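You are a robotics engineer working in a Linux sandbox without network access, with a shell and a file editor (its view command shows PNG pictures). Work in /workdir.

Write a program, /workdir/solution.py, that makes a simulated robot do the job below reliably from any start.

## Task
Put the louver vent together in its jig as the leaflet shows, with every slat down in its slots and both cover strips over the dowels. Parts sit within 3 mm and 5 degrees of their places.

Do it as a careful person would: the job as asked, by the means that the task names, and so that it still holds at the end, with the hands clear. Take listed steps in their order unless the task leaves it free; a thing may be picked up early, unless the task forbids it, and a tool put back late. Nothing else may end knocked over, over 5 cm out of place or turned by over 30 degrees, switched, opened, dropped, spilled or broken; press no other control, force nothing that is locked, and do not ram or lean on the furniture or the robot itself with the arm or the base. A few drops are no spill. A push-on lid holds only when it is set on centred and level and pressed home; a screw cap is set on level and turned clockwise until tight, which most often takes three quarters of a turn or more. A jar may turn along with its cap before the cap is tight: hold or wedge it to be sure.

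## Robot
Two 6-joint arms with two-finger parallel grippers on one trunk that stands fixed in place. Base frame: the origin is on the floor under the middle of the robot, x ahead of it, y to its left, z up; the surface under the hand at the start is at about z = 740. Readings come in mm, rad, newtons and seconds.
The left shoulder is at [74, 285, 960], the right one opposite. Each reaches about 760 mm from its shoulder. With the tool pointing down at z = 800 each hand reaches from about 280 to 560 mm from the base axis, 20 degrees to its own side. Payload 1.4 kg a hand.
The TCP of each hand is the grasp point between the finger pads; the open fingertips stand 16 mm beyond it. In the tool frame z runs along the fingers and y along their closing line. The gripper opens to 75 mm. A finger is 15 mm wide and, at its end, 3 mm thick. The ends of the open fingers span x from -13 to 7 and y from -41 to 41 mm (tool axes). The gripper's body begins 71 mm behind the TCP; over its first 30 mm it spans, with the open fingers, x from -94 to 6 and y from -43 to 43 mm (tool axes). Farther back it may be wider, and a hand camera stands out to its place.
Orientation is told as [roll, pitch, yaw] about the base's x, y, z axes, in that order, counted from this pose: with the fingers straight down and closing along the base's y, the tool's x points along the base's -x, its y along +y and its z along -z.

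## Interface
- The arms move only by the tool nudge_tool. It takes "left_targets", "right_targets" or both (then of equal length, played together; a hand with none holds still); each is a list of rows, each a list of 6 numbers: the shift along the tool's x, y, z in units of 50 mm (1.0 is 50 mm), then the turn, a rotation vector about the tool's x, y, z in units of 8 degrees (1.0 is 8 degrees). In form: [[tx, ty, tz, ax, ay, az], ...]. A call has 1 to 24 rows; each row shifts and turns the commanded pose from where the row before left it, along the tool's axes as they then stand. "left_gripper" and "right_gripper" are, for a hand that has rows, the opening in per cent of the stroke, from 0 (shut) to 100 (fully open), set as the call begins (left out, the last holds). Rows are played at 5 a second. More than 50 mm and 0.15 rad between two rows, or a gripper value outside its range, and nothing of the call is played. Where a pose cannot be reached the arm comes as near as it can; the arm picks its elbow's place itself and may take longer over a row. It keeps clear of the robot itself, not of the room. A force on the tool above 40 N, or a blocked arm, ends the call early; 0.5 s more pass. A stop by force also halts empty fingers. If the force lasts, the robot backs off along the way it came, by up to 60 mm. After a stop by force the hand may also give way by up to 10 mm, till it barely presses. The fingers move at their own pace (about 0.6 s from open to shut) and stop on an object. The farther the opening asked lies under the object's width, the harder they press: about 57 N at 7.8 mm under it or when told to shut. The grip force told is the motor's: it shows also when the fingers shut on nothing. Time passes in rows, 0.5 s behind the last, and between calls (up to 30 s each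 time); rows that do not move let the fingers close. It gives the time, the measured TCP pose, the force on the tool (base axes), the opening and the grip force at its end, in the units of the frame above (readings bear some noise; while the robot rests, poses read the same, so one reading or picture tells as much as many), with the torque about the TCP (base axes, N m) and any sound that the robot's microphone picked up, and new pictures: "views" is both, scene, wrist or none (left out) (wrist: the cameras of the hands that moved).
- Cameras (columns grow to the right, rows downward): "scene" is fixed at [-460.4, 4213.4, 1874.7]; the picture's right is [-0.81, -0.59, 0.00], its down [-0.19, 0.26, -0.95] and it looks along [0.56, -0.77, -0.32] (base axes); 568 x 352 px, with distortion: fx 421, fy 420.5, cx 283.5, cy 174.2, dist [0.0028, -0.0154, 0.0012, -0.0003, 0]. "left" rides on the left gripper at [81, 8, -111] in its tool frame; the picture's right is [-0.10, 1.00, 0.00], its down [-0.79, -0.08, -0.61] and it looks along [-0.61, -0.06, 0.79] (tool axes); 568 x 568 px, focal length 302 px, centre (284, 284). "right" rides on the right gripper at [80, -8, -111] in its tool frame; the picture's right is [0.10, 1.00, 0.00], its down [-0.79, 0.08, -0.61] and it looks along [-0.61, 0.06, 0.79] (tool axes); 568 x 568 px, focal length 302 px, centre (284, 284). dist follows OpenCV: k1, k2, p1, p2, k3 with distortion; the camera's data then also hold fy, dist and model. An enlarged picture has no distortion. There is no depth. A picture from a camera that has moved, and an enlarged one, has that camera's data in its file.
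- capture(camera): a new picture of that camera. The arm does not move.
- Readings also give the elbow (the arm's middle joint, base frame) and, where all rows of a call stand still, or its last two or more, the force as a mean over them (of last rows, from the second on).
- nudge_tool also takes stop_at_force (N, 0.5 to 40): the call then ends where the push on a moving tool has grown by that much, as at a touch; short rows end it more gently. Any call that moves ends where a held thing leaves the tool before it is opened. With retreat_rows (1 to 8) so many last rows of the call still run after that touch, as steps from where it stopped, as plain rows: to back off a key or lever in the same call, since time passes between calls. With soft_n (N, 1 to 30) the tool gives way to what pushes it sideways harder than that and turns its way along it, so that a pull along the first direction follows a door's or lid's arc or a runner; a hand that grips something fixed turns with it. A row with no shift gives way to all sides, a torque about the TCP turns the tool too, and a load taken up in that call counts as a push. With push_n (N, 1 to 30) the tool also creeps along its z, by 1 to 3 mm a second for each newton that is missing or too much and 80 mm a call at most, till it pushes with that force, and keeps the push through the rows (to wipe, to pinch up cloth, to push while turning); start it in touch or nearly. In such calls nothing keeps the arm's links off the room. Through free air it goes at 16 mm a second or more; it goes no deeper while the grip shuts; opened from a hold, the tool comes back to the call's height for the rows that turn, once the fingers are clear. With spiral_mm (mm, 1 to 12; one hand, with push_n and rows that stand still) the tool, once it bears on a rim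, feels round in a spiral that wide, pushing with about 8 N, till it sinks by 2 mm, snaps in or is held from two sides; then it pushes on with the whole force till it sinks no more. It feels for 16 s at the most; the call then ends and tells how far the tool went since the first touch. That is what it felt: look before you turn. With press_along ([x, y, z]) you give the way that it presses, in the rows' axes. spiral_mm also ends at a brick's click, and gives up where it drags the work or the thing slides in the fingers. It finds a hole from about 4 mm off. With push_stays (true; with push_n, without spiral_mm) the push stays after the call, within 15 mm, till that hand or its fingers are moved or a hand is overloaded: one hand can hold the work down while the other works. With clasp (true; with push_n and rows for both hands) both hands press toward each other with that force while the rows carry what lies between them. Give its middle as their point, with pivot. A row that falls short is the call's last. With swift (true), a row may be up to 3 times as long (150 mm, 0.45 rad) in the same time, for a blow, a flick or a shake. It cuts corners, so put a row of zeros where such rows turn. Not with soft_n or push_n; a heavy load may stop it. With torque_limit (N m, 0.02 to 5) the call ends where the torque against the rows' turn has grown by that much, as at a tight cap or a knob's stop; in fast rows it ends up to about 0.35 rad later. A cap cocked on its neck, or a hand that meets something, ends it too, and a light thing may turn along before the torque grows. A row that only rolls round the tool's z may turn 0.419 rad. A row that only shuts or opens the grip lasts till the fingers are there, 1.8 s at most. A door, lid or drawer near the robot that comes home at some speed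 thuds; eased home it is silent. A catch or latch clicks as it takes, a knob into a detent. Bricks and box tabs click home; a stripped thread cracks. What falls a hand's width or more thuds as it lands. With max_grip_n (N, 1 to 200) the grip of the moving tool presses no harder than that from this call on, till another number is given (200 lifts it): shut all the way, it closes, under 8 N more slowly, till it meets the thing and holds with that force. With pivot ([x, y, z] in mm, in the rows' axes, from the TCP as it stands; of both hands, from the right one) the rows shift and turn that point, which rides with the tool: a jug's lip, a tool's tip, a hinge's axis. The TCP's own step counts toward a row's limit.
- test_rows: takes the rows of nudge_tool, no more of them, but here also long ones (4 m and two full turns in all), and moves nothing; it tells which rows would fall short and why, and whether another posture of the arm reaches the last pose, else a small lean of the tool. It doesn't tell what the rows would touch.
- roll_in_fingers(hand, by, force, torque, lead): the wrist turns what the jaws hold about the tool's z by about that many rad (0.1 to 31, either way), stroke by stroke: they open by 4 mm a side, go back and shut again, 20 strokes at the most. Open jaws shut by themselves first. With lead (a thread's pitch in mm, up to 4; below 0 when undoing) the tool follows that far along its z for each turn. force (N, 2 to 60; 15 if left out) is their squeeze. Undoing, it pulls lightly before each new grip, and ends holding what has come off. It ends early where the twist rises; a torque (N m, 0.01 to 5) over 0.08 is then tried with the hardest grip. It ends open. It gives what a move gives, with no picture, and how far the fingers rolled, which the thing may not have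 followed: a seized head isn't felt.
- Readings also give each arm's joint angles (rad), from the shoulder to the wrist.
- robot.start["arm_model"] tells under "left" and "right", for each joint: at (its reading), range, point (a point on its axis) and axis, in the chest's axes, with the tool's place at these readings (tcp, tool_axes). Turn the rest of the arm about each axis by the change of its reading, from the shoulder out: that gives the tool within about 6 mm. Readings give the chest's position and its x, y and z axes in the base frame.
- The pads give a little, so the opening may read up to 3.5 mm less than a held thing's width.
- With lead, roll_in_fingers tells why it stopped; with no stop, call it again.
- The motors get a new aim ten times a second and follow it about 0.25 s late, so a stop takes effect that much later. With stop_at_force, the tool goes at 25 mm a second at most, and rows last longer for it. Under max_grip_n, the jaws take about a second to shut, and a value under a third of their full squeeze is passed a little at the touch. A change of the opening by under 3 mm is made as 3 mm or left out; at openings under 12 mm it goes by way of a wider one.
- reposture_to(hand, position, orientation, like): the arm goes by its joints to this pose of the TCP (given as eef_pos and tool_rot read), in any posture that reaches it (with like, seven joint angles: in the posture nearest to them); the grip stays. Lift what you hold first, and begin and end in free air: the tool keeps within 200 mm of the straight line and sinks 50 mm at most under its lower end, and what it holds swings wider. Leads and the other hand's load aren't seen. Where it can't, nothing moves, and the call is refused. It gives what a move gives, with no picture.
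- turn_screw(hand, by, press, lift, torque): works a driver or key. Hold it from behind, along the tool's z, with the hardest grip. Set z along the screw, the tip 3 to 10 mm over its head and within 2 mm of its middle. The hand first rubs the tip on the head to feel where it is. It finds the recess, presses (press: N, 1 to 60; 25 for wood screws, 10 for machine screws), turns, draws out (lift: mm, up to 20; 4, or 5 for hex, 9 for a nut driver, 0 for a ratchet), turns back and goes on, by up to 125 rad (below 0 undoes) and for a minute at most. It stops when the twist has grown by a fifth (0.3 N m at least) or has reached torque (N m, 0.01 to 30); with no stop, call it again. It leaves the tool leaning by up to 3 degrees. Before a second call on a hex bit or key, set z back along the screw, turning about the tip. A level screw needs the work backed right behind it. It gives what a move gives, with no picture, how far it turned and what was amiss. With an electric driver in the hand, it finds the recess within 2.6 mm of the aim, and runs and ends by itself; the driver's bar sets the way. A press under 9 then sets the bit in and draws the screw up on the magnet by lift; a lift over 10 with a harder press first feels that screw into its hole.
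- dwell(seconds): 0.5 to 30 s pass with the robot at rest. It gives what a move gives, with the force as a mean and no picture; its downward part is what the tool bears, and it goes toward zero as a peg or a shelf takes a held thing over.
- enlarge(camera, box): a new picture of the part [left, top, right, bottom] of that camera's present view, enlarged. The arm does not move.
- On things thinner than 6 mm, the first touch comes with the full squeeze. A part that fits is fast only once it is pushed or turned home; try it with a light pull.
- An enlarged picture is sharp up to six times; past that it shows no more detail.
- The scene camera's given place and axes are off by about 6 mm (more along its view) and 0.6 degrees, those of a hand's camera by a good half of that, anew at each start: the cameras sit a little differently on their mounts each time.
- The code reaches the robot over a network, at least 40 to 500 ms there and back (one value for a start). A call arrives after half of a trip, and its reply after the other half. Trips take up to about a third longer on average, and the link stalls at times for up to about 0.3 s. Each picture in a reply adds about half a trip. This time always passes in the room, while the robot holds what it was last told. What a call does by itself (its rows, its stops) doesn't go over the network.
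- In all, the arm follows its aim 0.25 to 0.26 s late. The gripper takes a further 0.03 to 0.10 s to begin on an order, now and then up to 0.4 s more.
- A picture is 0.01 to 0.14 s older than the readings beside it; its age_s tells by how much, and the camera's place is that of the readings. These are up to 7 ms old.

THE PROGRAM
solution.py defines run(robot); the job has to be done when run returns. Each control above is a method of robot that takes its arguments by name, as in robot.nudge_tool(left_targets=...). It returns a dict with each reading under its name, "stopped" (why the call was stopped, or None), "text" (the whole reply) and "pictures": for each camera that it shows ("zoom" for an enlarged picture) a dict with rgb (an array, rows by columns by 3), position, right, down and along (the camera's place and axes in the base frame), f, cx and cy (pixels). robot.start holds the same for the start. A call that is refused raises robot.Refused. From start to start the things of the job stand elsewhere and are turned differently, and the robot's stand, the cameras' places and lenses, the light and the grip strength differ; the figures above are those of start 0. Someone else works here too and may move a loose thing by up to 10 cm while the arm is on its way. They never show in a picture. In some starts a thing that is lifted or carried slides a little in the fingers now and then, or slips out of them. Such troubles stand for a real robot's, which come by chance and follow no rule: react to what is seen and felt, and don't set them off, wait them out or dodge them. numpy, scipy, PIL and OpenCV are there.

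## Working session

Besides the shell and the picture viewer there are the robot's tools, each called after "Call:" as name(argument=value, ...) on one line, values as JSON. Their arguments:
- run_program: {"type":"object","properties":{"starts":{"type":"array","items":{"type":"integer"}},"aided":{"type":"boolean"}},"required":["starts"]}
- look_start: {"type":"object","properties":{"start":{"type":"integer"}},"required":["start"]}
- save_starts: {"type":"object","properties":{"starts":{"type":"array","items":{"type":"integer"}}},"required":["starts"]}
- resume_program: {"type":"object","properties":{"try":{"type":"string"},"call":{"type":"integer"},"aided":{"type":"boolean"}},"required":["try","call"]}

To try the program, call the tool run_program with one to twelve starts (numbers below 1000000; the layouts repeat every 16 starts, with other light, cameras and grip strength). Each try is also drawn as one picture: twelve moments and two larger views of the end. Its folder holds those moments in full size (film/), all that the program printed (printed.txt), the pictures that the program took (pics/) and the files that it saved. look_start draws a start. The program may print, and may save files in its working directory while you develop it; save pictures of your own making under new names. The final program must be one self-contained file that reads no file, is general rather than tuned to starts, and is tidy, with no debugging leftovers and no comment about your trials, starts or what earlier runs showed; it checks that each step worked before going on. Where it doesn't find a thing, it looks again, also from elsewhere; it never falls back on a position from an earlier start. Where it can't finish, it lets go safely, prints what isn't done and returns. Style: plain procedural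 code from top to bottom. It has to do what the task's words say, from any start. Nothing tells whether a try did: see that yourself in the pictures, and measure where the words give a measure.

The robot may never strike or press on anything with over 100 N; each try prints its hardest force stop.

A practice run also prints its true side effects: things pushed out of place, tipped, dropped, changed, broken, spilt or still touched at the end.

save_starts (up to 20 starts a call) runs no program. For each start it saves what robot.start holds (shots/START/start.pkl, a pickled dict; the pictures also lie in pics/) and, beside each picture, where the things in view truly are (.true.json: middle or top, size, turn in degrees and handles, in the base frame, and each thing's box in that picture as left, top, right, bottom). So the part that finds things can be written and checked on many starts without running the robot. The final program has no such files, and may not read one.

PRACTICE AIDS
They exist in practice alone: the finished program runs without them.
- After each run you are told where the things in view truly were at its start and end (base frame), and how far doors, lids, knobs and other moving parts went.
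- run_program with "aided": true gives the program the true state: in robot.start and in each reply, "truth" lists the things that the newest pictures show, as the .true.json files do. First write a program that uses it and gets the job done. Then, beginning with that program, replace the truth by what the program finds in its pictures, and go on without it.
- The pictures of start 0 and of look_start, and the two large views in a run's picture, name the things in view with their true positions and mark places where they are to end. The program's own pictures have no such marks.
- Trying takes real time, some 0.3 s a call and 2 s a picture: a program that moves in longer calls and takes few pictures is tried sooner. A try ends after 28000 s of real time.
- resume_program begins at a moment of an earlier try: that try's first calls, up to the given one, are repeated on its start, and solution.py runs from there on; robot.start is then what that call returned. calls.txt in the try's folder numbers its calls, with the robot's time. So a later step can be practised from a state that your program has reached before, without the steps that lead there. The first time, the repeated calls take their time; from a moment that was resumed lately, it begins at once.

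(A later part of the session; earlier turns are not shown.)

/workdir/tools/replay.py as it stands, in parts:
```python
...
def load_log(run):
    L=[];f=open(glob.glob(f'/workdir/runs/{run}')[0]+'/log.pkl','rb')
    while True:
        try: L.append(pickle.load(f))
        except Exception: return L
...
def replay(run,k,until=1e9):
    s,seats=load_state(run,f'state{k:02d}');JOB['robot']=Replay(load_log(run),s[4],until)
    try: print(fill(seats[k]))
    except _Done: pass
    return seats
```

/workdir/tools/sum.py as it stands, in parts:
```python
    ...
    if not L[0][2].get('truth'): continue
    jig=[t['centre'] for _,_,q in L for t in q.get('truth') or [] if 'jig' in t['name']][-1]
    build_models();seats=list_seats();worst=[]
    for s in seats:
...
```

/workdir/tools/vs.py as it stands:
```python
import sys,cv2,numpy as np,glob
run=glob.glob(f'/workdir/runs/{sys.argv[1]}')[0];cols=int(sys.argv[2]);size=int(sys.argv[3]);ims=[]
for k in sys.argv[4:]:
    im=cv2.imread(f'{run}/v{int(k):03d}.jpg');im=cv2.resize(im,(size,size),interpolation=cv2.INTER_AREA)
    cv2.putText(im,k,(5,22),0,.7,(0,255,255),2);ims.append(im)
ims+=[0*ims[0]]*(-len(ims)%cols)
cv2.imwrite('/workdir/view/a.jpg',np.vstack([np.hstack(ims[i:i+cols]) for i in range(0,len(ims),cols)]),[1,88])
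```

```bash
cd /workdir; cat src/b_models.py; cat tools/trace.py; grep -n "truth" runs/022_start208/trace.txt | head -3
```

```text
# ---------------------------------------------------------------- shapes of the things
# A part's frame lies in its middle, x along it and z up as it sits in the vent. The jig's frame
# lies on the table, x away from the robot and y to the left.

BOARD = 12.6                   # the jig's floor over the table
STOP = (121.0, 169.0, 12.8)    # inner faces of the red stops, and their height
PAD = (81.0, 129.0, 3.0)       # the raised middle of the jig
HOLE = (101.0, 149.0)          # the dowels' places
SLANT = 40.0                   # of the slots from upright, in degrees
SLOT_TOPS = -92.3 + 30.54 * np.arange(8)
SLOT_WIDTH = 9.2               # along the stile
SLOT_FLOOR = -13.6
# Sections of a finger: height in the tool frame, its back edge and its thickness.
FINGER = np.array([(16, -8.4, 1.6), (6, -17.5, 3.3), (0, -21.6, 4.4), (-10.7, -28.2, 6.3), (-26, -38, 12.6),
                   (-36, -55, 20), (-45, -73, 25), (-57, -94, 28)])
FINGER_FRONT = 7.0


def hull(points):
    planes = ConvexHull(np.array(points, float)).equations
    return planes[np.unique(np.round(planes, 4), axis=0, return_index=True)[1]]


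def corners(half):
    return np.array(list(itertools.product((-1, 1), repeat=3))) * half


def block(xs, ys, zs):
    return hull(list(itertools.product(xs, ys, zs)))


def line(a, b, n, weight=1.0):
    """Edge samples: rows of place, direction and weight."""
    a, b = np.array(a, float), np.array(b, float)
    inset = 1 / max(np.linalg.norm(b - a), 4)
    t = inset + (1 - 2 * inset) * (np.arange(n) + 0.5) / n
    return np.c_[a + t[:, None] * (b - a), np.tile(unit(b - a), (n, 1)), np.full(n, weight)]


def loop(points, counts, weight=1.0):
    return np.vstack([line(points[k], points[(k + 1) % len(points)], n, weight)
                      for k, n in enumerate(counts) if n])


def rim(x, y, z, counts, weight=1.0):
    return loop([(x, y, z), (-x, y, z), (-x, -y, z), (x, -y, z)], counts * 2, weight)


def ring(x, z, radius):
    t = np.arange(12) * np.pi / 6
    return np.c_[triple(x + radius * np.cos(t), radius * np.sin(t), z), triple(-np.sin(t), np.cos(t), 0), 1 + 0 * t]


def bar(half, along, across):
    x, y, z = half
    edges = [rim(x, y, h, [along, across]) for h in (z, -z)]
    edges += [line((a, b, -z), (a, b, z), max(2, int(z / 3))) for a in (-x, x) for b in (-y, y)]
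    return edges, [block((-x, x), (-y, y), (-z, z))]


def jig_shape():
    x, y, height = STOP
    edges, solids = [], []
    for sx, sy in itertools.product((-1, 1), repeat=2):
        outline = np.array([(x, y), (x - 60.5, y), (x - 60.5, y + 17), (x + 17, y + 17),
                            (x + 17, y - 50.5), (x, y - 50.5)]) * (sx, sy)
        heights = (BOARD, BOARD + height)
        edges += [loop([(*p, z) for p in outline], [6, 3, 8, 8, 3, 6]) for z in heights]
        edges += [line((*p, heights[0]), (*p, heights[1]), 2) for p in outline[1:]]
        solids += [block(outline[[1, 3], 0], outline[[1, 3], 1], heights),
                   block(outline[[3, 5], 0], outline[[3, 5], 1], heights)]
    for x, y, z in ((*PAD[:2], BOARD + PAD[2]), (141.8, 190.0, BOARD)):
        edges.append(rim(x, y, z, [10, 16], 0.5))
        solids.append(block((-x, x), (-y, y), (0, z - 0.5)))
    return edges, solids


def stile_shape(side):
    """The slots open toward side * y and their tops lean toward +x."""
    out, face, back = -19 * side, 19 * side, 9 * side
    lean = (19 - SLOT_FLOOR) * np.tan(np.radians(SLANT))
    edges = [line((-130, out, 19), (130, out, 19), 26)]
    edges += [line((-168, y, -19), (168, y, -19), 16, 0.5) for y in (out, face)]
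    solids = [block((-168, 168), (out, back), (-19, 0)), block((-130, 130), (out, back), (-19, 19)),
              block((-168, 168), (out, face), (-19, SLOT_FLOOR))]
    for s in (-1, 1):
        edges += [line((130 * s, out, 19), (130 * s, face, 19), 6), ring(HOLE[1] * s, 0, 5),
                  loop([(130 * s, out, 0), (168 * s, out, 0), (168 * s, face, 0), (130 * s, face, 0)], [5, 6, 5, 0])]
        for y in (out, face):
            edges += [line((130 * s, y, 0), (130 * s, y, 19), 3), line((168 * s, y, -19), (168 * s, y, 0), 3)]
        solids.append(block((130 * s, 168 * s), (out, face), (-19, 0)))
    for a, b in zip(SLOT_TOPS - SLOT_WIDTH / 2, SLOT_TOPS + SLOT_WIDTH / 2):
        edges += [loop([(a, face, 19), (a, back, 19), (b, back, 19), (b, face, 19)], [2, 2, 2, 0]),
                  loop([(a, face, 19), (a - lean, face, SLOT_FLOOR), (b - lean, face, SLOT_FLOOR), (b, face, 19)],
                       [4, 1, 4, 0])]
    for a, b in zip(np.r_[-130, SLOT_TOPS + SLOT_WIDTH / 2], np.r_[SLOT_TOPS - SLOT_WIDTH / 2, 130]):
        edges.append(line((a, face, 19), (b, face, 19), 3))
        section = [(x, 19) for x in (a, b)] + [(x - lean * (abs(x) < 130), SLOT_FLOOR) for x in (a, b)]
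        solids.append(hull([(x, y, z) for x, z in section for y in (back, face)]))
    return edges, solids


def rail_shape():
    edges = [rim(120, 19, 19, [24, 6])]
    for s in (-1, 1):
        edges += [ring(HOLE[0] * s, 19, 5), line((-81.7, 19 * s, -19), (81.7, 19 * s, -19), 10, 0.5),
                  loop([(81.7 * s, -19, 0), (120 * s, -19, 0), (120 * s, 19, 0), (81.7 * s, 19, 0)], [4, 4, 4, 0])]
        for y in (-19, 19):
            edges += [line((81.7 * s, y, 0), (81.7 * s, y, -19), 3), line((120 * s, y, 19), (120 * s, y, 0), 3)]
    return edges, [block((-120, 120), (-19, 19), (0, 19)), block((-81.7, 81.7), (-19, 19), (-19, 19))]


def dowel_shape():
    """Its outline as seen from +z; the model is turned about x to face each camera."""
    edges = [line((-27, y, 0), (27, y, 0), 14) for y in (-5, 5)]
    return edges, [block((-29, 29), (-3.5, 3.5), (-3.5, 3.5))]


def leaflet_shape():
    foot, top = [(x, y, -132.5) for x in (-210, 210) for y in (-96.5, 96.5)], [(-210, 0, 132.5), (210, 0, 132.5)]
    edges = [line(foot[k], foot[k + 2], 40) for k in (0, 1)]
    edges += [line(p, top[k // 2], 24) for k, p in enumerate(foot)]
    return edges, [hull(foot + top)]


def finger_points(side):
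    return np.array([(x, side * y, z) for z, back, thick in FINGER for x in (back, FINGER_FRONT) for y in (0, thick)])


def finger_shape(side):
    """Its edges are those that the hand's own camera sees against the room when it is open."""
    outer = [(FINGER_FRONT, side * thick, z) for z, back, thick in FINGER[:5]]
    inner = [(back, 0, z) for z, back, thick in FINGER[:5]]
    edges = [line(row[k], row[k + 1], 4) for row in (outer, inner) for k in range(4)]
    edges.append(line((FINGER_FRONT, -side, 16), (FINGER_FRONT, 2.6 * side, 16), 2))
    points = finger_points(side)
    return edges, [hull(points[:16]), hull(points[12:])]


def build_models():
    strip = bar((168, 17, 6), 28, 5)
    strip[0].extend(ring(HOLE[1] * s, z, 5.6) for s in (-1, 1) for z in (-6, 6))
    palm = [block((-94, 8), (-62, 62), (-101, -55)), block((-90, 2), (-46, 46), (-215, -100)),
            block((0, 102), (-24, 24), (-138, -102))]
    shapes = {
        'jig': (jig_shape(), (142, 190, BOARD)),
        'near stile': (stile_shape(1), (168, 19, 19)),
        'far stile': (stile_shape(-1), (168, 19, 19)),
        'rail': (rail_shape(), (120, 19, 19)),
        'strip': (strip, (168, 17, 6)),
        'slat': (bar((91.5, 3, 18), 18, 2), (91.5, 3, 18)),
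        'dowel': (dowel_shape(), (29, 5, 5)),
        'comb': (bar((70, 112, 10), 6, 8), (70, 112, 10)),
        'block': (bar((90, 19, 11), 16, 4), (90, 19, 11)),
        'leaflet': (leaflet_shape(), (210, 96.5, 132.5)),
        'finger+': (finger_shape(1), (94, 28, 57)),
        'finger-': (finger_shape(-1), (94, 28, 57)),
        'palm': (([np.zeros((0, 7))], palm), (102, 62, 215)),
        'link': (bar((34, 34, 34), 1, 1), (34, 34, 34)),
        'beam': (([np.zeros((0, 7))], [block((-200, 160), (-545, 545), (770, 859))]), (200, 545, 859)),
        'mast': (([np.zeros((0, 7))], [block((-70, 35), (-40, 40), (859, 1600))]), (70, 40, 1600)),
    }
    for kind, ((edges, solids), half) in shapes.items():
        most = max(len(s) for s in solids)
        padded = [np.pad(s, ((0, most - len(s)), (0, 0)), 'edge') for s in solids]
        MODEL[kind] = dict(edges=np.vstack(edges), solids=np.array(padded), half=np.array(half, float))
# development tail: wraps the program's functions, writes trace.txt, overlay pictures and a replay log
import pickle,time,os,traceback
np.set_printoptions(precision=1,suppress=True,linewidth=200)
TR=dict(f=None,n=0,calls=0,views=0,t0=time.time(),log=[],stop=globals().get('STOP_AFTER'),pics=True,quiet=0)
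def note(*a):
    print(f"[{TR['calls']}]",*a,file=TR['f'],flush=True)
def _draw(v,names=None):
    im=np.clip(np.exp(v['log'])-12,0,255)[...,::-1]/255.;im=(255*im**.8).astype(np.uint8)
    im=cv2.resize(im,None,fx=1.5,fy=1.5,interpolation=cv2.INTER_CUBIC);C=pose(v['hand']+' camera');B=bodies_in_room(v['hand'])
    for n in things():
        if n in('comb','block'):continue
        e,uv,nn,J=visible_edges(v,C,NODE[n]['kind'],pose(n),B)
        for p in (uv+.5)*1.5-.5: cv2.circle(im,tuple((p*16).astype(int).tolist()),18,(255,0,255) if names and n in names else (0,255,0),-1,cv2.LINE_AA,4)
    cv2.imwrite(f"v{v['id']:03d}.jpg",im[::-1,::-1],[1,85])
def _dump(fn,x=None): pickle.dump((snapshot(),JOB['reply'],JOB['rng'],JOB['seated'],TR['calls'],TR['views'],x,JOB['bench']),open(fn+'.pkl','wb'))
def _wrap(name,before=None,after=None):
    f=globals()[name]
    def g(*a,**k):
        c=before(*a,**k) if before else None
        try: r=f(*a,**k)
        except Setback as e:
            if not getattr(e,'told',0): e.told=1;note('SETBACK in',name,':',e);_dump(f"sb{TR['calls']:04d}",(name,a,k))
            raise
        if after: after(r,c,*a,**k)
        return r
    globals()[name]=g
def _tell(leg):
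    G=leg['grasp'];k=NODE[leg['name']]['kind']
    o=f"{leg['name']} {leg['hand']} cost {leg['cost']:.1f} tip {put(G,[(0,0,16)])[0]} z {G[:3,2].round(2).tolist()}"
    if 'approach' in leg: o+=f" open {leg['opening']:.0f} askew {min(gap(leg['approach'],S@G)[1] for S in symmetries(k)):.0f}"
    return o+(f" stop {leg['stopover'][:3,3]} aloft {leg['aloft']}" if 'stopover' in leg else f" lift {leg['part'][2,3]:.1f} rel {leg['release']:.0f}")
def _dt(A,B): d=untwist(inv(A)@B);return np.r_[d[:3],np.degrees(d[3:])]
def _mv(r,c,*a): TR['views']+=1;r['id']=TR['views'];r['call']=TR['calls']
_wrap('make_view',after=_mv)
_wrap('next_leg',after=lambda r,c,*s:note('LEG',_tell(r)))
def _rf(r,c,name,views,*a,**k):
    s=snapshot();t=[measure_all(v,[name])[name] for v in views];restore(s)
    note('  refit',name,r is not None,'v',[v['id'] for v in views],'moved',_dt(c,NODE[name]['T']),'tally',*[x.round().astype(int).ravel().tolist() for x in t])
    if TR['pics']:
        for v in views: take_reading(v['reply']);_draw(v,[name])
    restore(s)
_wrap('refit',lambda name,*a,**k:NODE[name]['T'],_rf)
_wrap('settle',lambda *a,**k:TR['calls'],lambda r,c,h,T,*a,**k:note('  settle',h[0],TR['calls']-c,_dt(T,pose(h))) if TR['calls']-c>2 or gap(T,pose(h))[0]>1 else 0)
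_wrap('set_grip',after=lambda r,c,h,w:note(f"  grip {h[0]} {w:.0f} -> {ARM[h]['width']} {JOB['reply'][h+'_grip_force']}N"))
def _os(r,c,*a):
    if TR.get('last')!=r.round(2).tolist(): note('  off',r.ravel(),'F',JOB['reply'][NODE[a[0]]['parent']+'_wrist_force'] if NODE[a[0]]['parent'] in HANDS else '')
    TR['last']=r.round(2).tolist()
_wrap('off_seat',after=_os)
def _fd(r,c,names,views,*a,**k):
    if not names: return
    note('  find',names,r,[(n,pose(n)[:3,3].round().tolist(),round(np.degrees(np.arctan2(pose(n)[1,0],pose(n)[0,0])))) for n in names if known(n)],'v',views[0]['id'],views[-1]['id'])
    if len(views)<5 and TR['pics']:
        s=snapshot()
        for v in views: take_reading(v['reply']);_draw(v,names)
        restore(s)
def _fb4(names,views,*a):
    if len(a)>1: _dump(f"find{TR['calls']:04d}",(names,[(v['hand'],v['call'],v['reply']) for v in views],a[0]))
_wrap('find',_fb4,_fd)
for _n in('take','leave','put_in','check_seat','go','glide','choose_view','plan_leg'): _wrap(_n)
for _n in('search','push_home','drive_again','put_away','park'): _wrap(_n,lambda *a,_n=_n:note(' ',_n,[x for x in a if isinstance(x,str)]))
class _Stop(BaseException): pass
def _fb(seat):
    _dump(f"state{len(JOB['seated']):02d}")
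    if TR['stop'] is not None and len(JOB['seated'])>=TR['stop']: raise _Stop()
    note('SEAT',len(JOB['seated']),seat['title'],f"t={time.time()-TR['t0']:.0f} cpu={time.process_time():.0f}")
_wrap('fill',_fb)
class _Robot:
    def __init__(s,r): s.r=r;s.start=r.start;s.file=open('log.pkl','wb');s.keep('start',{},r.start)
    def keep(s,n,k,q):
        q=dict(q)
        if q.get('pictures'): q['pictures']={c:dict(p,rgb=cv2.imencode('.png',np.asarray(p['rgb']))[1]) for c,p in q['pictures'].items() if c!='scene'}
        pickle.dump((n,k,q),s.file);s.file.flush()
    def __getattr__(s,n):
        if n=='Refused': return s.r.Refused
        def f(**k):
            q=getattr(s.r,n)(**k);TR['calls']+=1;s.keep(n,k,q)
            if q.get('stopped'): note('  STOPPED',q['stopped'])
            for l in q['text'].split('\n'):
                if 'reach' in l or 'sound' in l or 'hear' in l: note('  TEXT',l[:200])
            return q
        return f
_run=run
if globals().get('RESUME'):
    _S=pickle.load(open(RESUME,'rb'));_ls=list_seats
    def start_filter(start): restore(_S[0]);JOB.update(reply=_S[1],rng=_S[2],seated=_S[3],bench=_S[7],shyness=0,missed=[]);TR['views']=_S[5];take_reading(start)
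    def measure_fingers(v): pass
    def survey(): pass
    def list_seats():
        seats=_ls()
        for s,n in zip(seats,_S[3]): s['name']=n
        return seats[len(_S[3]):]
    def _run(robot):
        JOB.update(robot=robot);build_models();start_filter(robot.start);TR['calls']=_S[4]
        for seat in list_seats():
            try: fill(seat)
            except DeadEnd as why: print('Not done',seat['title'],why);break
def run(robot):
    TR['f']=TR['f'] or open('trace.txt','w')
    try: _run(robot if getattr(robot,'replay',0) is True else _Robot(robot))
    except _Stop: pass
    except Exception: note(traceback.format_exc());print(traceback.format_exc()[-300:])
    note('END',len(JOB['seated']),f"t={time.time()-TR['t0']:.0f} cpu={time.process_time():.0f} rss={__import__('resource').getrusage(0).ru_maxrss//1000}");print('seated',len(JOB['seated']))
```

```bash
cd /workdir; python3 - <<'E'
exec(open('tools/dev.py').read()); exec(open('tools/replay.py').read())
L=load_log('022_start208')
print(set(t['name'] for _,_,q in L for t in q.get('truth') or []))
print(L[0][2]['truth'][:2])
E
ls runs/022_start208 | grep -v '^v' | head -50
```

```text
{'slat comb', 'dowel block', 'slotted stile', 'louver leaflet', 'short rail', 'louver slat', 'cover strip', 'dowel'}
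[{'name': 'slotted stile', 'centre': [470.0, 347.0, 759.0], 'size': [336.0, 38.0, 38.0], 'yaw': 6.0, 'tilt': 0, 'foot_top_z': [740.0, 778.0]}, {'name': 'short rail', 'centre': [579.0, -222.0, 759.0], 'size': [240.0, 38.0, 38.0], 'yaw': -93.0, 'tilt': 0, 'foot_top_z': [740.0, 778.0]}]
calls.txt
film
film.png
log.pkl
pics
printed.txt
sb0293.pkl
sb0295.pkl
sb0323.pkl
sb0345.pkl
solution.py
state00.pkl
state01.pkl
state02.pkl
state03.pkl
state04.pkl
state05.pkl
state06.pkl
state07.pkl
state08.pkl
state09.pkl
state10.pkl
state11.pkl
state12.pkl
state13.pkl
state14.pkl
state15.pkl
state16.pkl
state17.pkl
trace.txt
```

```bash
cd /workdir; python3 - <<'E'
s=open('tools/sum.py').read()
s=s.replace("""    jig=[t['centre'] for _,_,q in L for t in q.get('truth') or [] if 'jig' in t['name']][-1]
""","""    st=np.array([t['centre'] for _,_,q in L[len(L)//2:] for t in q.get('truth') or [] if 'stile' in t['name']]);mid=(st[:,0].min()+st[:,0].max())/2
    jig=(np.median(st[st[:,0]<mid],0)+np.median(st[st[:,0]>mid],0))/2
""")
open('tools/sum.py','w').write(s)
E
python3 tools/sum.py 022
```

```text
start208 ['[990] END 18 t=2854 cpu=89 rss=449'] legs 42
     [293] glide : arm was stopped; [295] glide : arm was stopped; [310] drive_again []; [323] glide : arm was stopped; [338] drive_again []; [345] glide : arm was stopped; [361] drive_again []
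     worst [(2.2, 'slat 7 from the left'), (2.5, 'slat 1 from the left')]
start210 ['[974] END 18 t=2942 cpu=105 rss=463'] legs 45
     [56] take : fingers missed far stile; [57] search ['far stile']; [175] glide : arm was stopped; [177] search ['rail 2']; [195] glide : arm was stopped; [197] search ['rail 2']
     worst [(2.2, 'slat 7 from the left'), (2.6, 'slat 5 from the left')]
start211 ['[907] END 18 t=2703 cpu=111 rss=452'] legs 44
     [441] go : there is no free way; [876] go : there is no free way
     worst [(2.1, 'slat 2 from the left'), (2.3, 'slat 1 from the left')]
start212 ['[1159] END 18 t=4141 cpu=132 rss=488'] legs 58
     [222] put_in : rail 2 had slid in fingers; [514] put_in : slat 1 did not go in; [518] go : arm was stopped; [520] search ['slat 1']; [579] put_in : slat 1 did not go in; [605] put_in : slat 1 did not go in; [622] put_in : slat 1 did not go in; [648] put_in : slat 1 did not go in; [780] put_in : slat 3 did not go in; [1043] go : there is no free way; [1044] go : there is no free way; [1045] go : there is no free way
     worst [(2.0, 'slat 3 from the left'), (2.0, 'slat 5 from the left')]
start214 ['[880] END 18 t=2616 cpu=86 rss=485'] legs 42
     
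     worst [(99, 'far left dowel'), (99, 'far right dowel')]
start215 ['[892] END 18 t=2603 cpu=90 rss=474'] legs 41
     [362] take : dowel 4 was not where it had been; [363] search ['block']
     worst [(1.9, 'slat 7 from the left'), (99, 'far left dowel')]
start217 ['[824] END 18 t=2445 cpu=77 rss=484'] legs 38
     
     worst [(1.8, 'slat 5 from the left'), (1.9, 'slat 7 from the left')]
start218 ['[948] END 18 t=2605 cpu=95 rss=445'] legs 45
     [211] put_in : rail 1 had slid in fingers; [594] put_in : slat 6 did not go in; [847] glide : arm was stopped; [849] search ['strip 2']
     worst [(1.8, 'slat 5 from the left'), (1.9, 'slat 7 from the left')]
start219 ['[818] END 18 t=2532 cpu=84 rss=512'] legs 41
     [453] put_in : slat 8 did not go in
     worst [(1.7, 'slat 8 from the left'), (2.1, 'near strip')]
start220 ['[845] END 18 t=2619 cpu=84 rss=506'] legs 43
     [720] glide : arm was stopped
     worst [(1.9, 'slat 7 from the left'), (99, 'near left dowel')]
start221 ['[1012] END 18 t=2890 cpu=105 rss=401'] legs 48
     [153] take : rail 2 was not where it had been; [177] put_in : rail 2 had slid in fingers; [541] put_in : slat 1 did not go in; [550] put_in : slat 1 had slid in fingers; [734] go : arm was stopped; [736] search ['slat 5']
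     worst [(99, 'far left dowel'), (99, 'near left dowel')]
start223 ['[948] END 18 t=3278 cpu=91 rss=455'] legs 43
     [143] go : arm was stopped; [145] search ['rail 1']; [382] drive_again []; [423] drive_again []; [824] glide : arm was stopped
     worst [(2.1, 'far left dowel'), (99, 'far right dowel')]
```

```bash
cd /workdir; awk -F'[][]' '$2>=270 && $2<=365' runs/022_start208/trace.txt | cut -c1-200; tail -30 runs/022_start208/printed.txt | cut -c1-300
```

```text
[271]   settle l 1 [ 1.4  0.9  1.7 -0.1  0.1  0. ]
[279]   refit dowel 1 True v [67, 69] moved [-2.7  0.  -1.6 -0.  -0.1  0.1] tally [16, 19, 5, 6] [16, 18, 5, 6]
[283]   settle l 4 [ 0.4  1.1  0.7 -0.1  0.1 -0.2]
[284]   off [ 0.1 -0.3 35.6  0.2 -0.2 35.6] F [-1.0, -0.5, -0.3]
[285]   off [-0.4 -1.1 34.2 -0.2 -0.7 34.2] F [0.1, -0.3, 3.3]
[286]   off [-0.4 -0.7 34.5 -0.2 -0.5 34.5] F [-1.9, 0.7, 0.5]
[287]   off [-1.  -1.5 30.8 -0.8 -1.  30.8] F [-2.5, 0.4, 6.6]
[288]   off [-0.7 -0.7 32.4 -0.4 -0.5 32.4] F [-3.1, 0.4, 0.6]
[289]   off [-1.5 -2.6 27.2 -0.8 -1.8 27.2] F [-0.8, 0.3, 12.1]
[290]   off [-0.5 -0.9 30.  -0.3 -0.6 29.9] F [-0.4, 0.3, 1.0]
[291]   off [-2.3 -2.1 14.4 -1.3 -1.1 14.4] F [1.4, 0.3, 14.6]
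[292]   off [-0.7 -0.5 17.5 -0.2 -0.3 17.4] F [-1.6, -0.1, -0.4]
[293]   TEXT left hand out of reach, approached as far as the arm can: row 11 (row 11: the arm would meet the other arm; short by 10.0 mm and 0.035 rad)
[293] SETBACK in glide : the arm was stopped
[294]   grip l 25 -> 24.4 0.2N
[295]   TEXT left hand out of reach, approached as far as the arm can: row 2 (row 2: the arm would meet the other arm; short by 5.0 mm and 0.0 rad)
[295] SETBACK in glide : the arm was stopped
[296]   off [-3.2 -4.2  0.8 -2.5 -3.2  0.8] F 
[302]   refit dowel 1 True v [71, 73] moved [ 4.1 -0.1 -0.   0.  -0.3 -0.2] tally [0, 0, 0, 0] [9, 10, 5, 6]
[302]   off [ 0.2  0.   4.1 -0.1 -0.2  4.1] F 
[310]   refit dowel 1 True v [75, 77] moved [ 4.1 -0.1  0.  -0.  -0.2 -0.2] tally [0, 0, 0, 0] [9, 10, 6, 6]
[310]   off [ 0.1  0.1  4.1 -0.1 -0.2  4.1] F 
[310]   drive_again []
[316]   settle l 4 [-1.2 -0.9  2.4 -0.1  0.   0.1]
[318]   grip l 0 -> 8.6 57.1N
[320]   off [-2.2 -1.3  0.1 -1.9 -0.8  0.1] F [-1.5, -0.4, 3.6]
[321]   off [-1.6 -1.9  0.8 -1.5 -1.4  0.8] F [2.7, 0.0, 1.3]
[322]   grip l 25 -> 24.7 0.1N
[323]   TEXT left hand out of reach, approached as far as the arm can: row 9 (row 9: joint 4, 6 at its end (1 is at the shoulder); short by 9.0 mm and 0.017 rad)
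[323] SETBACK in glide : the arm was stopped
[330]   refit dowel 1 True v [79, 81] moved [ 3.4  0.4  0.2 -0.  -2.3  2.1] tally [12, 14, 4, 6] [12, 14, 4, 6]
[330]   off [ 1.  -0.6  3.4 -1.4  1.5  3.3] F 
[338]   refit dowel 1 True v [83, 85] moved [ 3.5  0.6  0.3  0.  -2.1  1.3] tally [12, 14, 5, 6] [12, 14, 5, 8]
[338]   off [ 0.9 -0.1  3.5 -1.2  1.2  3.5] F 
[338]   drive_again []
[343]   grip l 0 -> 8.6 57.2N
[345]   STOPPED stopped in row 7 (left hand): the arm was blocked; the commanded pose is now the measured one
[345] SETBACK in glide : the arm was stopped
[346]   grip l 25 -> 24.4 0.0N
[353]   refit dowel 1 True v [87, 89] moved [ 2.9  0.4 -1.  -0.   1.9  0.1] tally [11, 14, 5, 6] [12, 14, 7, 10]
[353]   off [-0.2  0.4  2.9  1.8  0.5  2.9] F 
[361]   refit dowel 1 True v [91, 93] moved [ 3.   0.2 -1.  -0.   1.8  0.3] tally [12, 14, 5, 6] [12, 14, 7, 10]
[361]   off [-0.1  0.1  3.   1.7  0.4  3. ] F 
[361]   drive_again []
[361]   park ['right']
seated 18
```

```bash
cd /workdir; awk -F'[][]' '$2>=490 && $2<=680' runs/022_start212/trace.txt | cut -c1-180
```

```text
[492] LEG slat 1 left cost 0.0 tip [-23.4   0.    8.8] z [0.41, 0.0, -0.91] lift 1.5 rel 21
[495]   settle l 1 [-2.1 -1.2 -0.8  0.3  0.1  0. ]
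[502]   refit slat 1 True v [120, 121] moved [ 1.9  0.4 -1.2  0.9  0.8  0.4] tally [3, 7, 20, 24] [21, 31, 4, 4]
[504]   settle l 2 [ 0.6  0.9 -0.1  0.1  0.1 -0.1]
[506]   off [ 0.3  0.2 25.2  0.3  1.1 25.7] F [-2.0, 1.3, 0.2]
[507]   off [0.7 0.2 1.2 0.7 0.2 2.1] F [-2.0, 0.4, 1.3]
[508]   off [-0.2  1.3 -4.7 -0.2  1.9 -6.1] F [2.3, -0.1, 1.1]
[512]   refit slat 1 True v [123] moved [-16.    0.5   4.2   0.3 -20.6   0.7] tally [1, 5, 12, 16]
[512]   off [ -9.8   0.8 -32.5 -21.6   2.4  32.3] F [-0.3, -0.4, -0.2]
[514] SETBACK in put_in : the slat 1 did not go in
[515] LEG slat 1 left cost 12.0 tip [-6.9 -0.4  8.5] z [0.07, -0.03, -1.0] stop [511.7 -23.2 921.7] aloft True
[515]   park ['right']
[518]   STOPPED stopped in row 20 (left hand): the held thing left the tool; the commanded pose is now the measured one
[518] SETBACK in go : the arm was stopped
[520]   off [ 42.5  -0.7 103.5   8.4 -39.7 202.4] F 
[520]   search ['slat 1']
[527]   find ['slat 1'] True [('slat 1', [498.0, 202.0, 780.0], 20)] v 124 125
[529]   off [ -7.7 -29.9  60.7 -22.4 -12.3  -9.1] F 
[529] LEG slat 1 left cost 15.3 tip [22.1 -1.1  0. ] z [0.41, 0.91, -0.0] open 56 askew 0 stop [518.9   6.5 913.8] aloft True
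[534]   refit slat 1 True v [127] moved [ 0.7  1.2  0.2  1.3 -0.  -0.5] tally [32, 34, 5, 6]
[536]   settle l 2 [ 0.8 -0.5  0.6 -0.   0.   0.3]
[538]   grip l 0 -> 34.7 56.2N
[541] LEG slat 1 left cost 10.3 tip [22.1 -1.1  0. ] z [0.41, 0.91, -0.0] stop [451.4 123.3 898.8] aloft True
[546]   settle l 3 [ 0.8  0.6 -0.2  0.  -0.  -0.1]
[547] LEG slat 1 right cost 6.7 tip [-34.6   0.   10. ] z [0.57, 0.0, -0.82] open 26 askew 0 lift 1.5 rel 22
[552]   refit slat 1 True v [129] moved [ 0.1  1.5 -0.2 -1.3  0.1 -1.1] tally [51, 71, 1, 4]
[555]   settle r 3 [ 0.5  0.4 -0.8 -0.1  0.1  0.1]
[557]   grip r 0 -> 5.1 55.3N
[558]   grip l 55 -> 54.6 0.0N
[560] LEG slat 1 right cost 0.0 tip [-34.6   0.   10. ] z [0.57, 0.0, -0.82] lift 1.5 rel 21
[560]   park ['left']
[565]   settle r 2 [-1.5  0.4 -0.7  0.2  0.1  0.2]
[571]   refit slat 1 True v [130, 131] moved [ 0.5 -0.6 -0.6 -0.1 -0.  -0.6] tally [34, 53, 19, 22] [18, 29, 3, 4]
[575]   off [ 4.3  6.8 32.7  4.2  8.5 36.4] F [-1.3, -1.6, 2.6]
[576]   off [-1.   6.9 33.  -1.  10.  34.1] F [0.4, -1.2, 0.9]
[577]   off [-1.3  6.9 32.6 -1.3 10.1 33.1] F [-0.6, -2.6, 3.8]
[579] SETBACK in put_in : the slat 1 did not go in
[580] LEG slat 1 right cost 1.0 tip [-35.1   0.3  10.7] z [0.57, 0.01, -0.82] lift 1.5 rel 21
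[587]   refit slat 1 True v [132, 133] moved [ 0.6  0.1 -1.6  0.2  0.6  0.1] tally [29, 50, 11, 14] [20, 30, 3, 4]
[589]   settle r 2 [ 0.9  0.5  0.1 -0.2  0.1  0.1]
[591]   off [ 6.8  6.1 27.7  6.7  8.  32.5] F [0.5, 0.3, 1.4]
[592]   off [ 5.2  4.  28.2  5.2  6.1 32.6] F [0.4, -0.6, 0.6]
[593]   off [ 4.7  3.2 25.7  4.6  6.1 30. ] F [3.3, 1.3, 0.7]
[595]   off [ 7.2 14.3  7.4  7.1 17.8 13.4] F [-0.9, -0.9, 1.8]
[596]   off [ 5.5  9.4  9.5  5.4 13.2 14.2] F [0.5, -1.0, 1.7]
[597]   off [ 5.   4.9  8.   4.9  8.8 12.8] F [1.6, -1.0, 1.5]
[599]   off [3.  3.8 1.8 2.9 7.2 5.9] F [3.5, -0.5, 4.3]
[603]   refit slat 1 True v [134] moved [  5.   -1.1  11.1  -1.  -15.4  -1.1] tally [29, 39, 6, 8]
[603]   off [14.2  2.5 -7.   6.6 -0.7 44.9] F [0.6, 0.3, -0.6]
[605] SETBACK in put_in : the slat 1 did not go in
[606] LEG slat 1 right cost 4.2 tip [-39.2   0.5  11.6] z [0.35, 0.03, -0.94] lift 1.5 rel 21
[608]   settle r 1 [ 1.9 -1.2  1.   0.2 -0.  -0.1]
[614]   refit slat 1 True v [136, 137] moved [-1.8  0.7 -1.3  1.2 -0.3  0.8] tally [46, 57, 7, 10] [19, 28, 3, 4]
[618]   off [ 3.1  5.7 31.9  3.1  7.2 33.4] F [-1.6, -1.7, 2.1]
[619]   off [ 1.8  5.3 31.9  1.8  7.3 33.7] F [0.4, -1.1, 2.5]
[620]   off [ 2.   5.7 31.   2.   8.4 32.9] F [1.1, -3.0, 2.7]
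[622] SETBACK in put_in : the slat 1 did not go in
[623] LEG slat 1 right cost 9.4 tip [-37.2   0.6  13.1] z [0.34, 0.0, -0.94] lift 1.5 rel 21
[631]   refit slat 1 True v [139, 140] moved [-0.2  0.3 -0.2  0.2  0.9  0.3] tally [44, 55, 10, 13] [19, 28, 3, 4]
[634]   off [ 5.7  4.6 33.1  5.7  5.8 34.6] F [0.0, -2.4, 2.1]
[635]   off [-0.7  1.1 30.1 -0.7  4.1 30.7] F [-1.1, -1.3, 0.4]
[636]   off [-3.7  0.6 21.8 -3.7  3.6 20.9] F [-0.7, -1.7, 1.4]
[637]   off [0.1 1.2 7.9 0.1 4.5 6.6] F [-1.7, -2.5, 2.8]
[638]   off [-1.   1.3  7.2 -1.   5.4  6.1] F [-1.9, -4.3, 3.4]
[639]   off [-1.8  1.   6.6 -1.8  5.1  5.6] F [-1.6, -4.6, 4.6]
[641]   off [-2.5  1.   5.3 -2.6  5.9  3.4] F [-0.9, -6.2, 8.6]
[646]   refit slat 1 True v [142] moved [  3.1   0.5   9.8   0.5 -14.3   0.4] tally [33, 42, 6, 7]
[646]   off [ 6.9  1.4 -5.5  1.2  6.2 39.7] F [0.3, 0.2, 0.9]
[648] SETBACK in put_in : the slat 1 did not go in
[649] LEG slat 1 right cost 13.5 tip [-38.3   0.3  12.6] z [0.11, -0.01, -0.99] stop [380.3 144.5 922.3] aloft True
[655] LEG slat 1 left cost 8.0 tip [-23.3   0.   10. ] z [0.57, 0.0, -0.82] open 26 askew 0 lift 1.5 rel 22
[660]   refit slat 1 True v [144] moved [-0.8  0.9 -3.  -0.2 -1.8  1.2] tally [49, 73, 2, 4]
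[662]   settle l 2 [-0.8  0.4  0.8 -0.1  0.1 -0.1]
[664]   grip l 0 -> 4.7 56.0N
[665]   grip r 25 -> 25.0 0.1N
[667] LEG slat 1 left cost 0.0 tip [-23.3   0.   10. ] z [0.57, 0.0, -0.82] lift 1.5 rel 21
[667]   park ['right']
[672]   settle l 1 [ 1.6 -1.4  0.2  0.1 -0.   0.3]
[679]   refit slat 1 True v [146, 147] moved [ 1.1  0.3 -3.4  0.9  2.   0.1] tally [6, 8, 12, 16] [23, 33, 4, 4]
```

```bash
cd /workdir; awk -F'[][]' '$2>=679 && $2<=800' runs/022_start212/trace.txt | cut -c1-150; python3 tools/vs.py 022_start212 3 560 120 121 123 130 134 142
```

```text
[679]   refit slat 1 True v [146, 147] moved [ 1.1  0.3 -3.4  0.9  2.   0.1] tally [6, 8, 12, 16] [23, 33, 4, 4]
[683]   off [ 0.6  0.3 25.4  0.6  0.  25.8] F [0.5, 0.2, -0.2]
[684]   off [0.9 0.1 2.  0.9 0.4 2.3] F [0.5, -0.5, -0.1]
[685]   off [-0.4  1.9 -3.9 -0.4  2.4 -4.9] F [1.6, 0.6, 0.5]
[689]   refit slat 1 False v [149] moved [0. 0. 0. 0. 0. 0.] tally [0, 0, 0, 0]
[689]   off [ 0.2  1.  -3.2  0.2  1.  -3.3] F [0.0, 0.1, 0.7]
[690]   grip l 21 -> 20.7 0.1N
[697]   refit slat 1 True v [151, 153] moved [ 0.5 -0.5  0.4  1.9 -0.3 -0.1] tally [30, 33, 2, 2] [34, 57, 0, 0]
[697]   off [ 0.5 -0.3 -0.1  0.5 -0.6  0.9] F 
[697] SEAT 9 slat 2 from the left t=2503 cpu=73
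[698] LEG slat 2 right cost 0.7 tip [-12.    0.    8.8] z [0.41, 0.0, -0.91] open 26 askew 0 lift 1.5 rel 22
[702]   refit slat 2 True v [155] moved [ 0. -0. -0. -0. -0. -0.] tally [40, 42, 2, 2]
[707]   refit slat 2 True v [157] moved [ 0.  0.  0.  0. -0.  0.] tally [28, 39, 20, 22]
[713]   grip r 0 -> 5.1 56.1N
[716] LEG slat 2 right cost 0.1 tip [-12.    0.    8.8] z [0.41, 0.0, -0.91] lift 1.5 rel 21
[716]   park ['left']
[722]   settle r 2 [-0.1  1.6 -1.1 -0.2 -0.  -0.2]
[728]   refit slat 2 True v [159, 160] moved [-0.8 -0.3 -1.6  0.7 -0.2  0.1] tally [48, 57, 11, 13] [30, 36, 0, 4]
[732]   off [ 0.   0.1 26.   0.   0.5 25.5] F [0.7, 1.5, -0.4]
[733]   off [ 0.2 -0.1  0.6  0.2  0.  -0.1] F [1.7, 0.4, 0.2]
[737]   refit slat 2 True v [162] moved [0.2 0.  0.1 0.1 0.1 0. ] tally [31, 36, 0, 0]
[737]   off [ 0.4 -0.7  0.6  0.4 -0.5 -0.2] F [0.3, 0.6, -0.3]
[738]   grip r 21 -> 21.1 0.0N
[745]   refit slat 2 True v [164, 166] moved [ 1.2 -1.1 -1.8  0.3  0.   0. ] tally [28, 32, 0, 0] [26, 39, 2, 2]
[745]   off [ 1.2 -1.2 -1.7  1.2 -1.1 -1.8] F 
[745] SEAT 10 slat 3 from the left t=2648 cpu=77
[746] LEG slat 3 right cost 0.5 tip [-0.6  0.   8.8] z [0.41, 0.0, -0.91] open 26 askew 0 lift 1.5 rel 22
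[750]   refit slat 3 True v [168] moved [ 0.  0.  0.  0. -0.  0.] tally [38, 39, 2, 2]
[755]   refit slat 3 True v [170] moved [ 0.  0.  0.  0. -0. -0.] tally [28, 39, 22, 24]
[761]   grip r 0 -> 5.1 56.4N
[764] LEG slat 3 right cost 0.0 tip [-0.6  0.   8.8] z [0.41, 0.0, -0.91] lift 1.5 rel 21
[768]   settle r 2 [-0.8  2.  -1.   0.1  0.   0.2]
[773]   refit slat 3 True v [171, 172] moved [ 1.2 -0.1 -1.   1.   0.2  0.3] tally [44, 57, 10, 12] [31, 34, 1, 2]
[776]   off [ 1.4  5.2 32.2  1.4  6.7 32.8] F [-3.0, -2.2, 3.8]
[777]   off [-0.1  2.4 32.  -0.1  4.8 32.3] F [-1.5, -2.9, 2.9]
[778]   off [-0.6  3.2 31.8 -0.6  4.8 31.6] F [-1.2, -3.6, 4.0]
[780] SETBACK in put_in : the slat 3 did not go in
[781] LEG slat 3 right cost 1.0 tip [-1.9  0.2  9.8] z [0.41, -0.02, -0.91] lift 1.5 rel 21
[783]   settle r 1 [-1.3  0.5 -1.1 -0.4 -0.  -0.2]
[788]   refit slat 3 True v [173, 174] moved [-0.2 -0.1  0.2 -0.1  0.2 -0.1] tally [28, 53, 17, 22] [30, 34, 1, 2]
[791]   settle r 3 [ 0.9 -0.3  0.6  0.   0.1  0.2]
[793]   off [-0.5 -1.3 23.8 -0.5 -0.9 23.3] F [-1.0, -0.7, 0.3]
[794]   off [-0.3 -0.3  0.  -0.3 -0.2 -0.2] F [-0.3, -1.0, 0.5]
[798]   refit slat 3 True v [176] moved [-0.3  0.   0.3 -0.   0.2 -0. ] tally [14, 16, 2, 3]
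[798]   off [-1.1 -0.3  1.3 -1.1 -0.1  0.6] F [-0.5, -0.5, 0.0]
[799]   grip r 21 -> 21.1 0.1N
```

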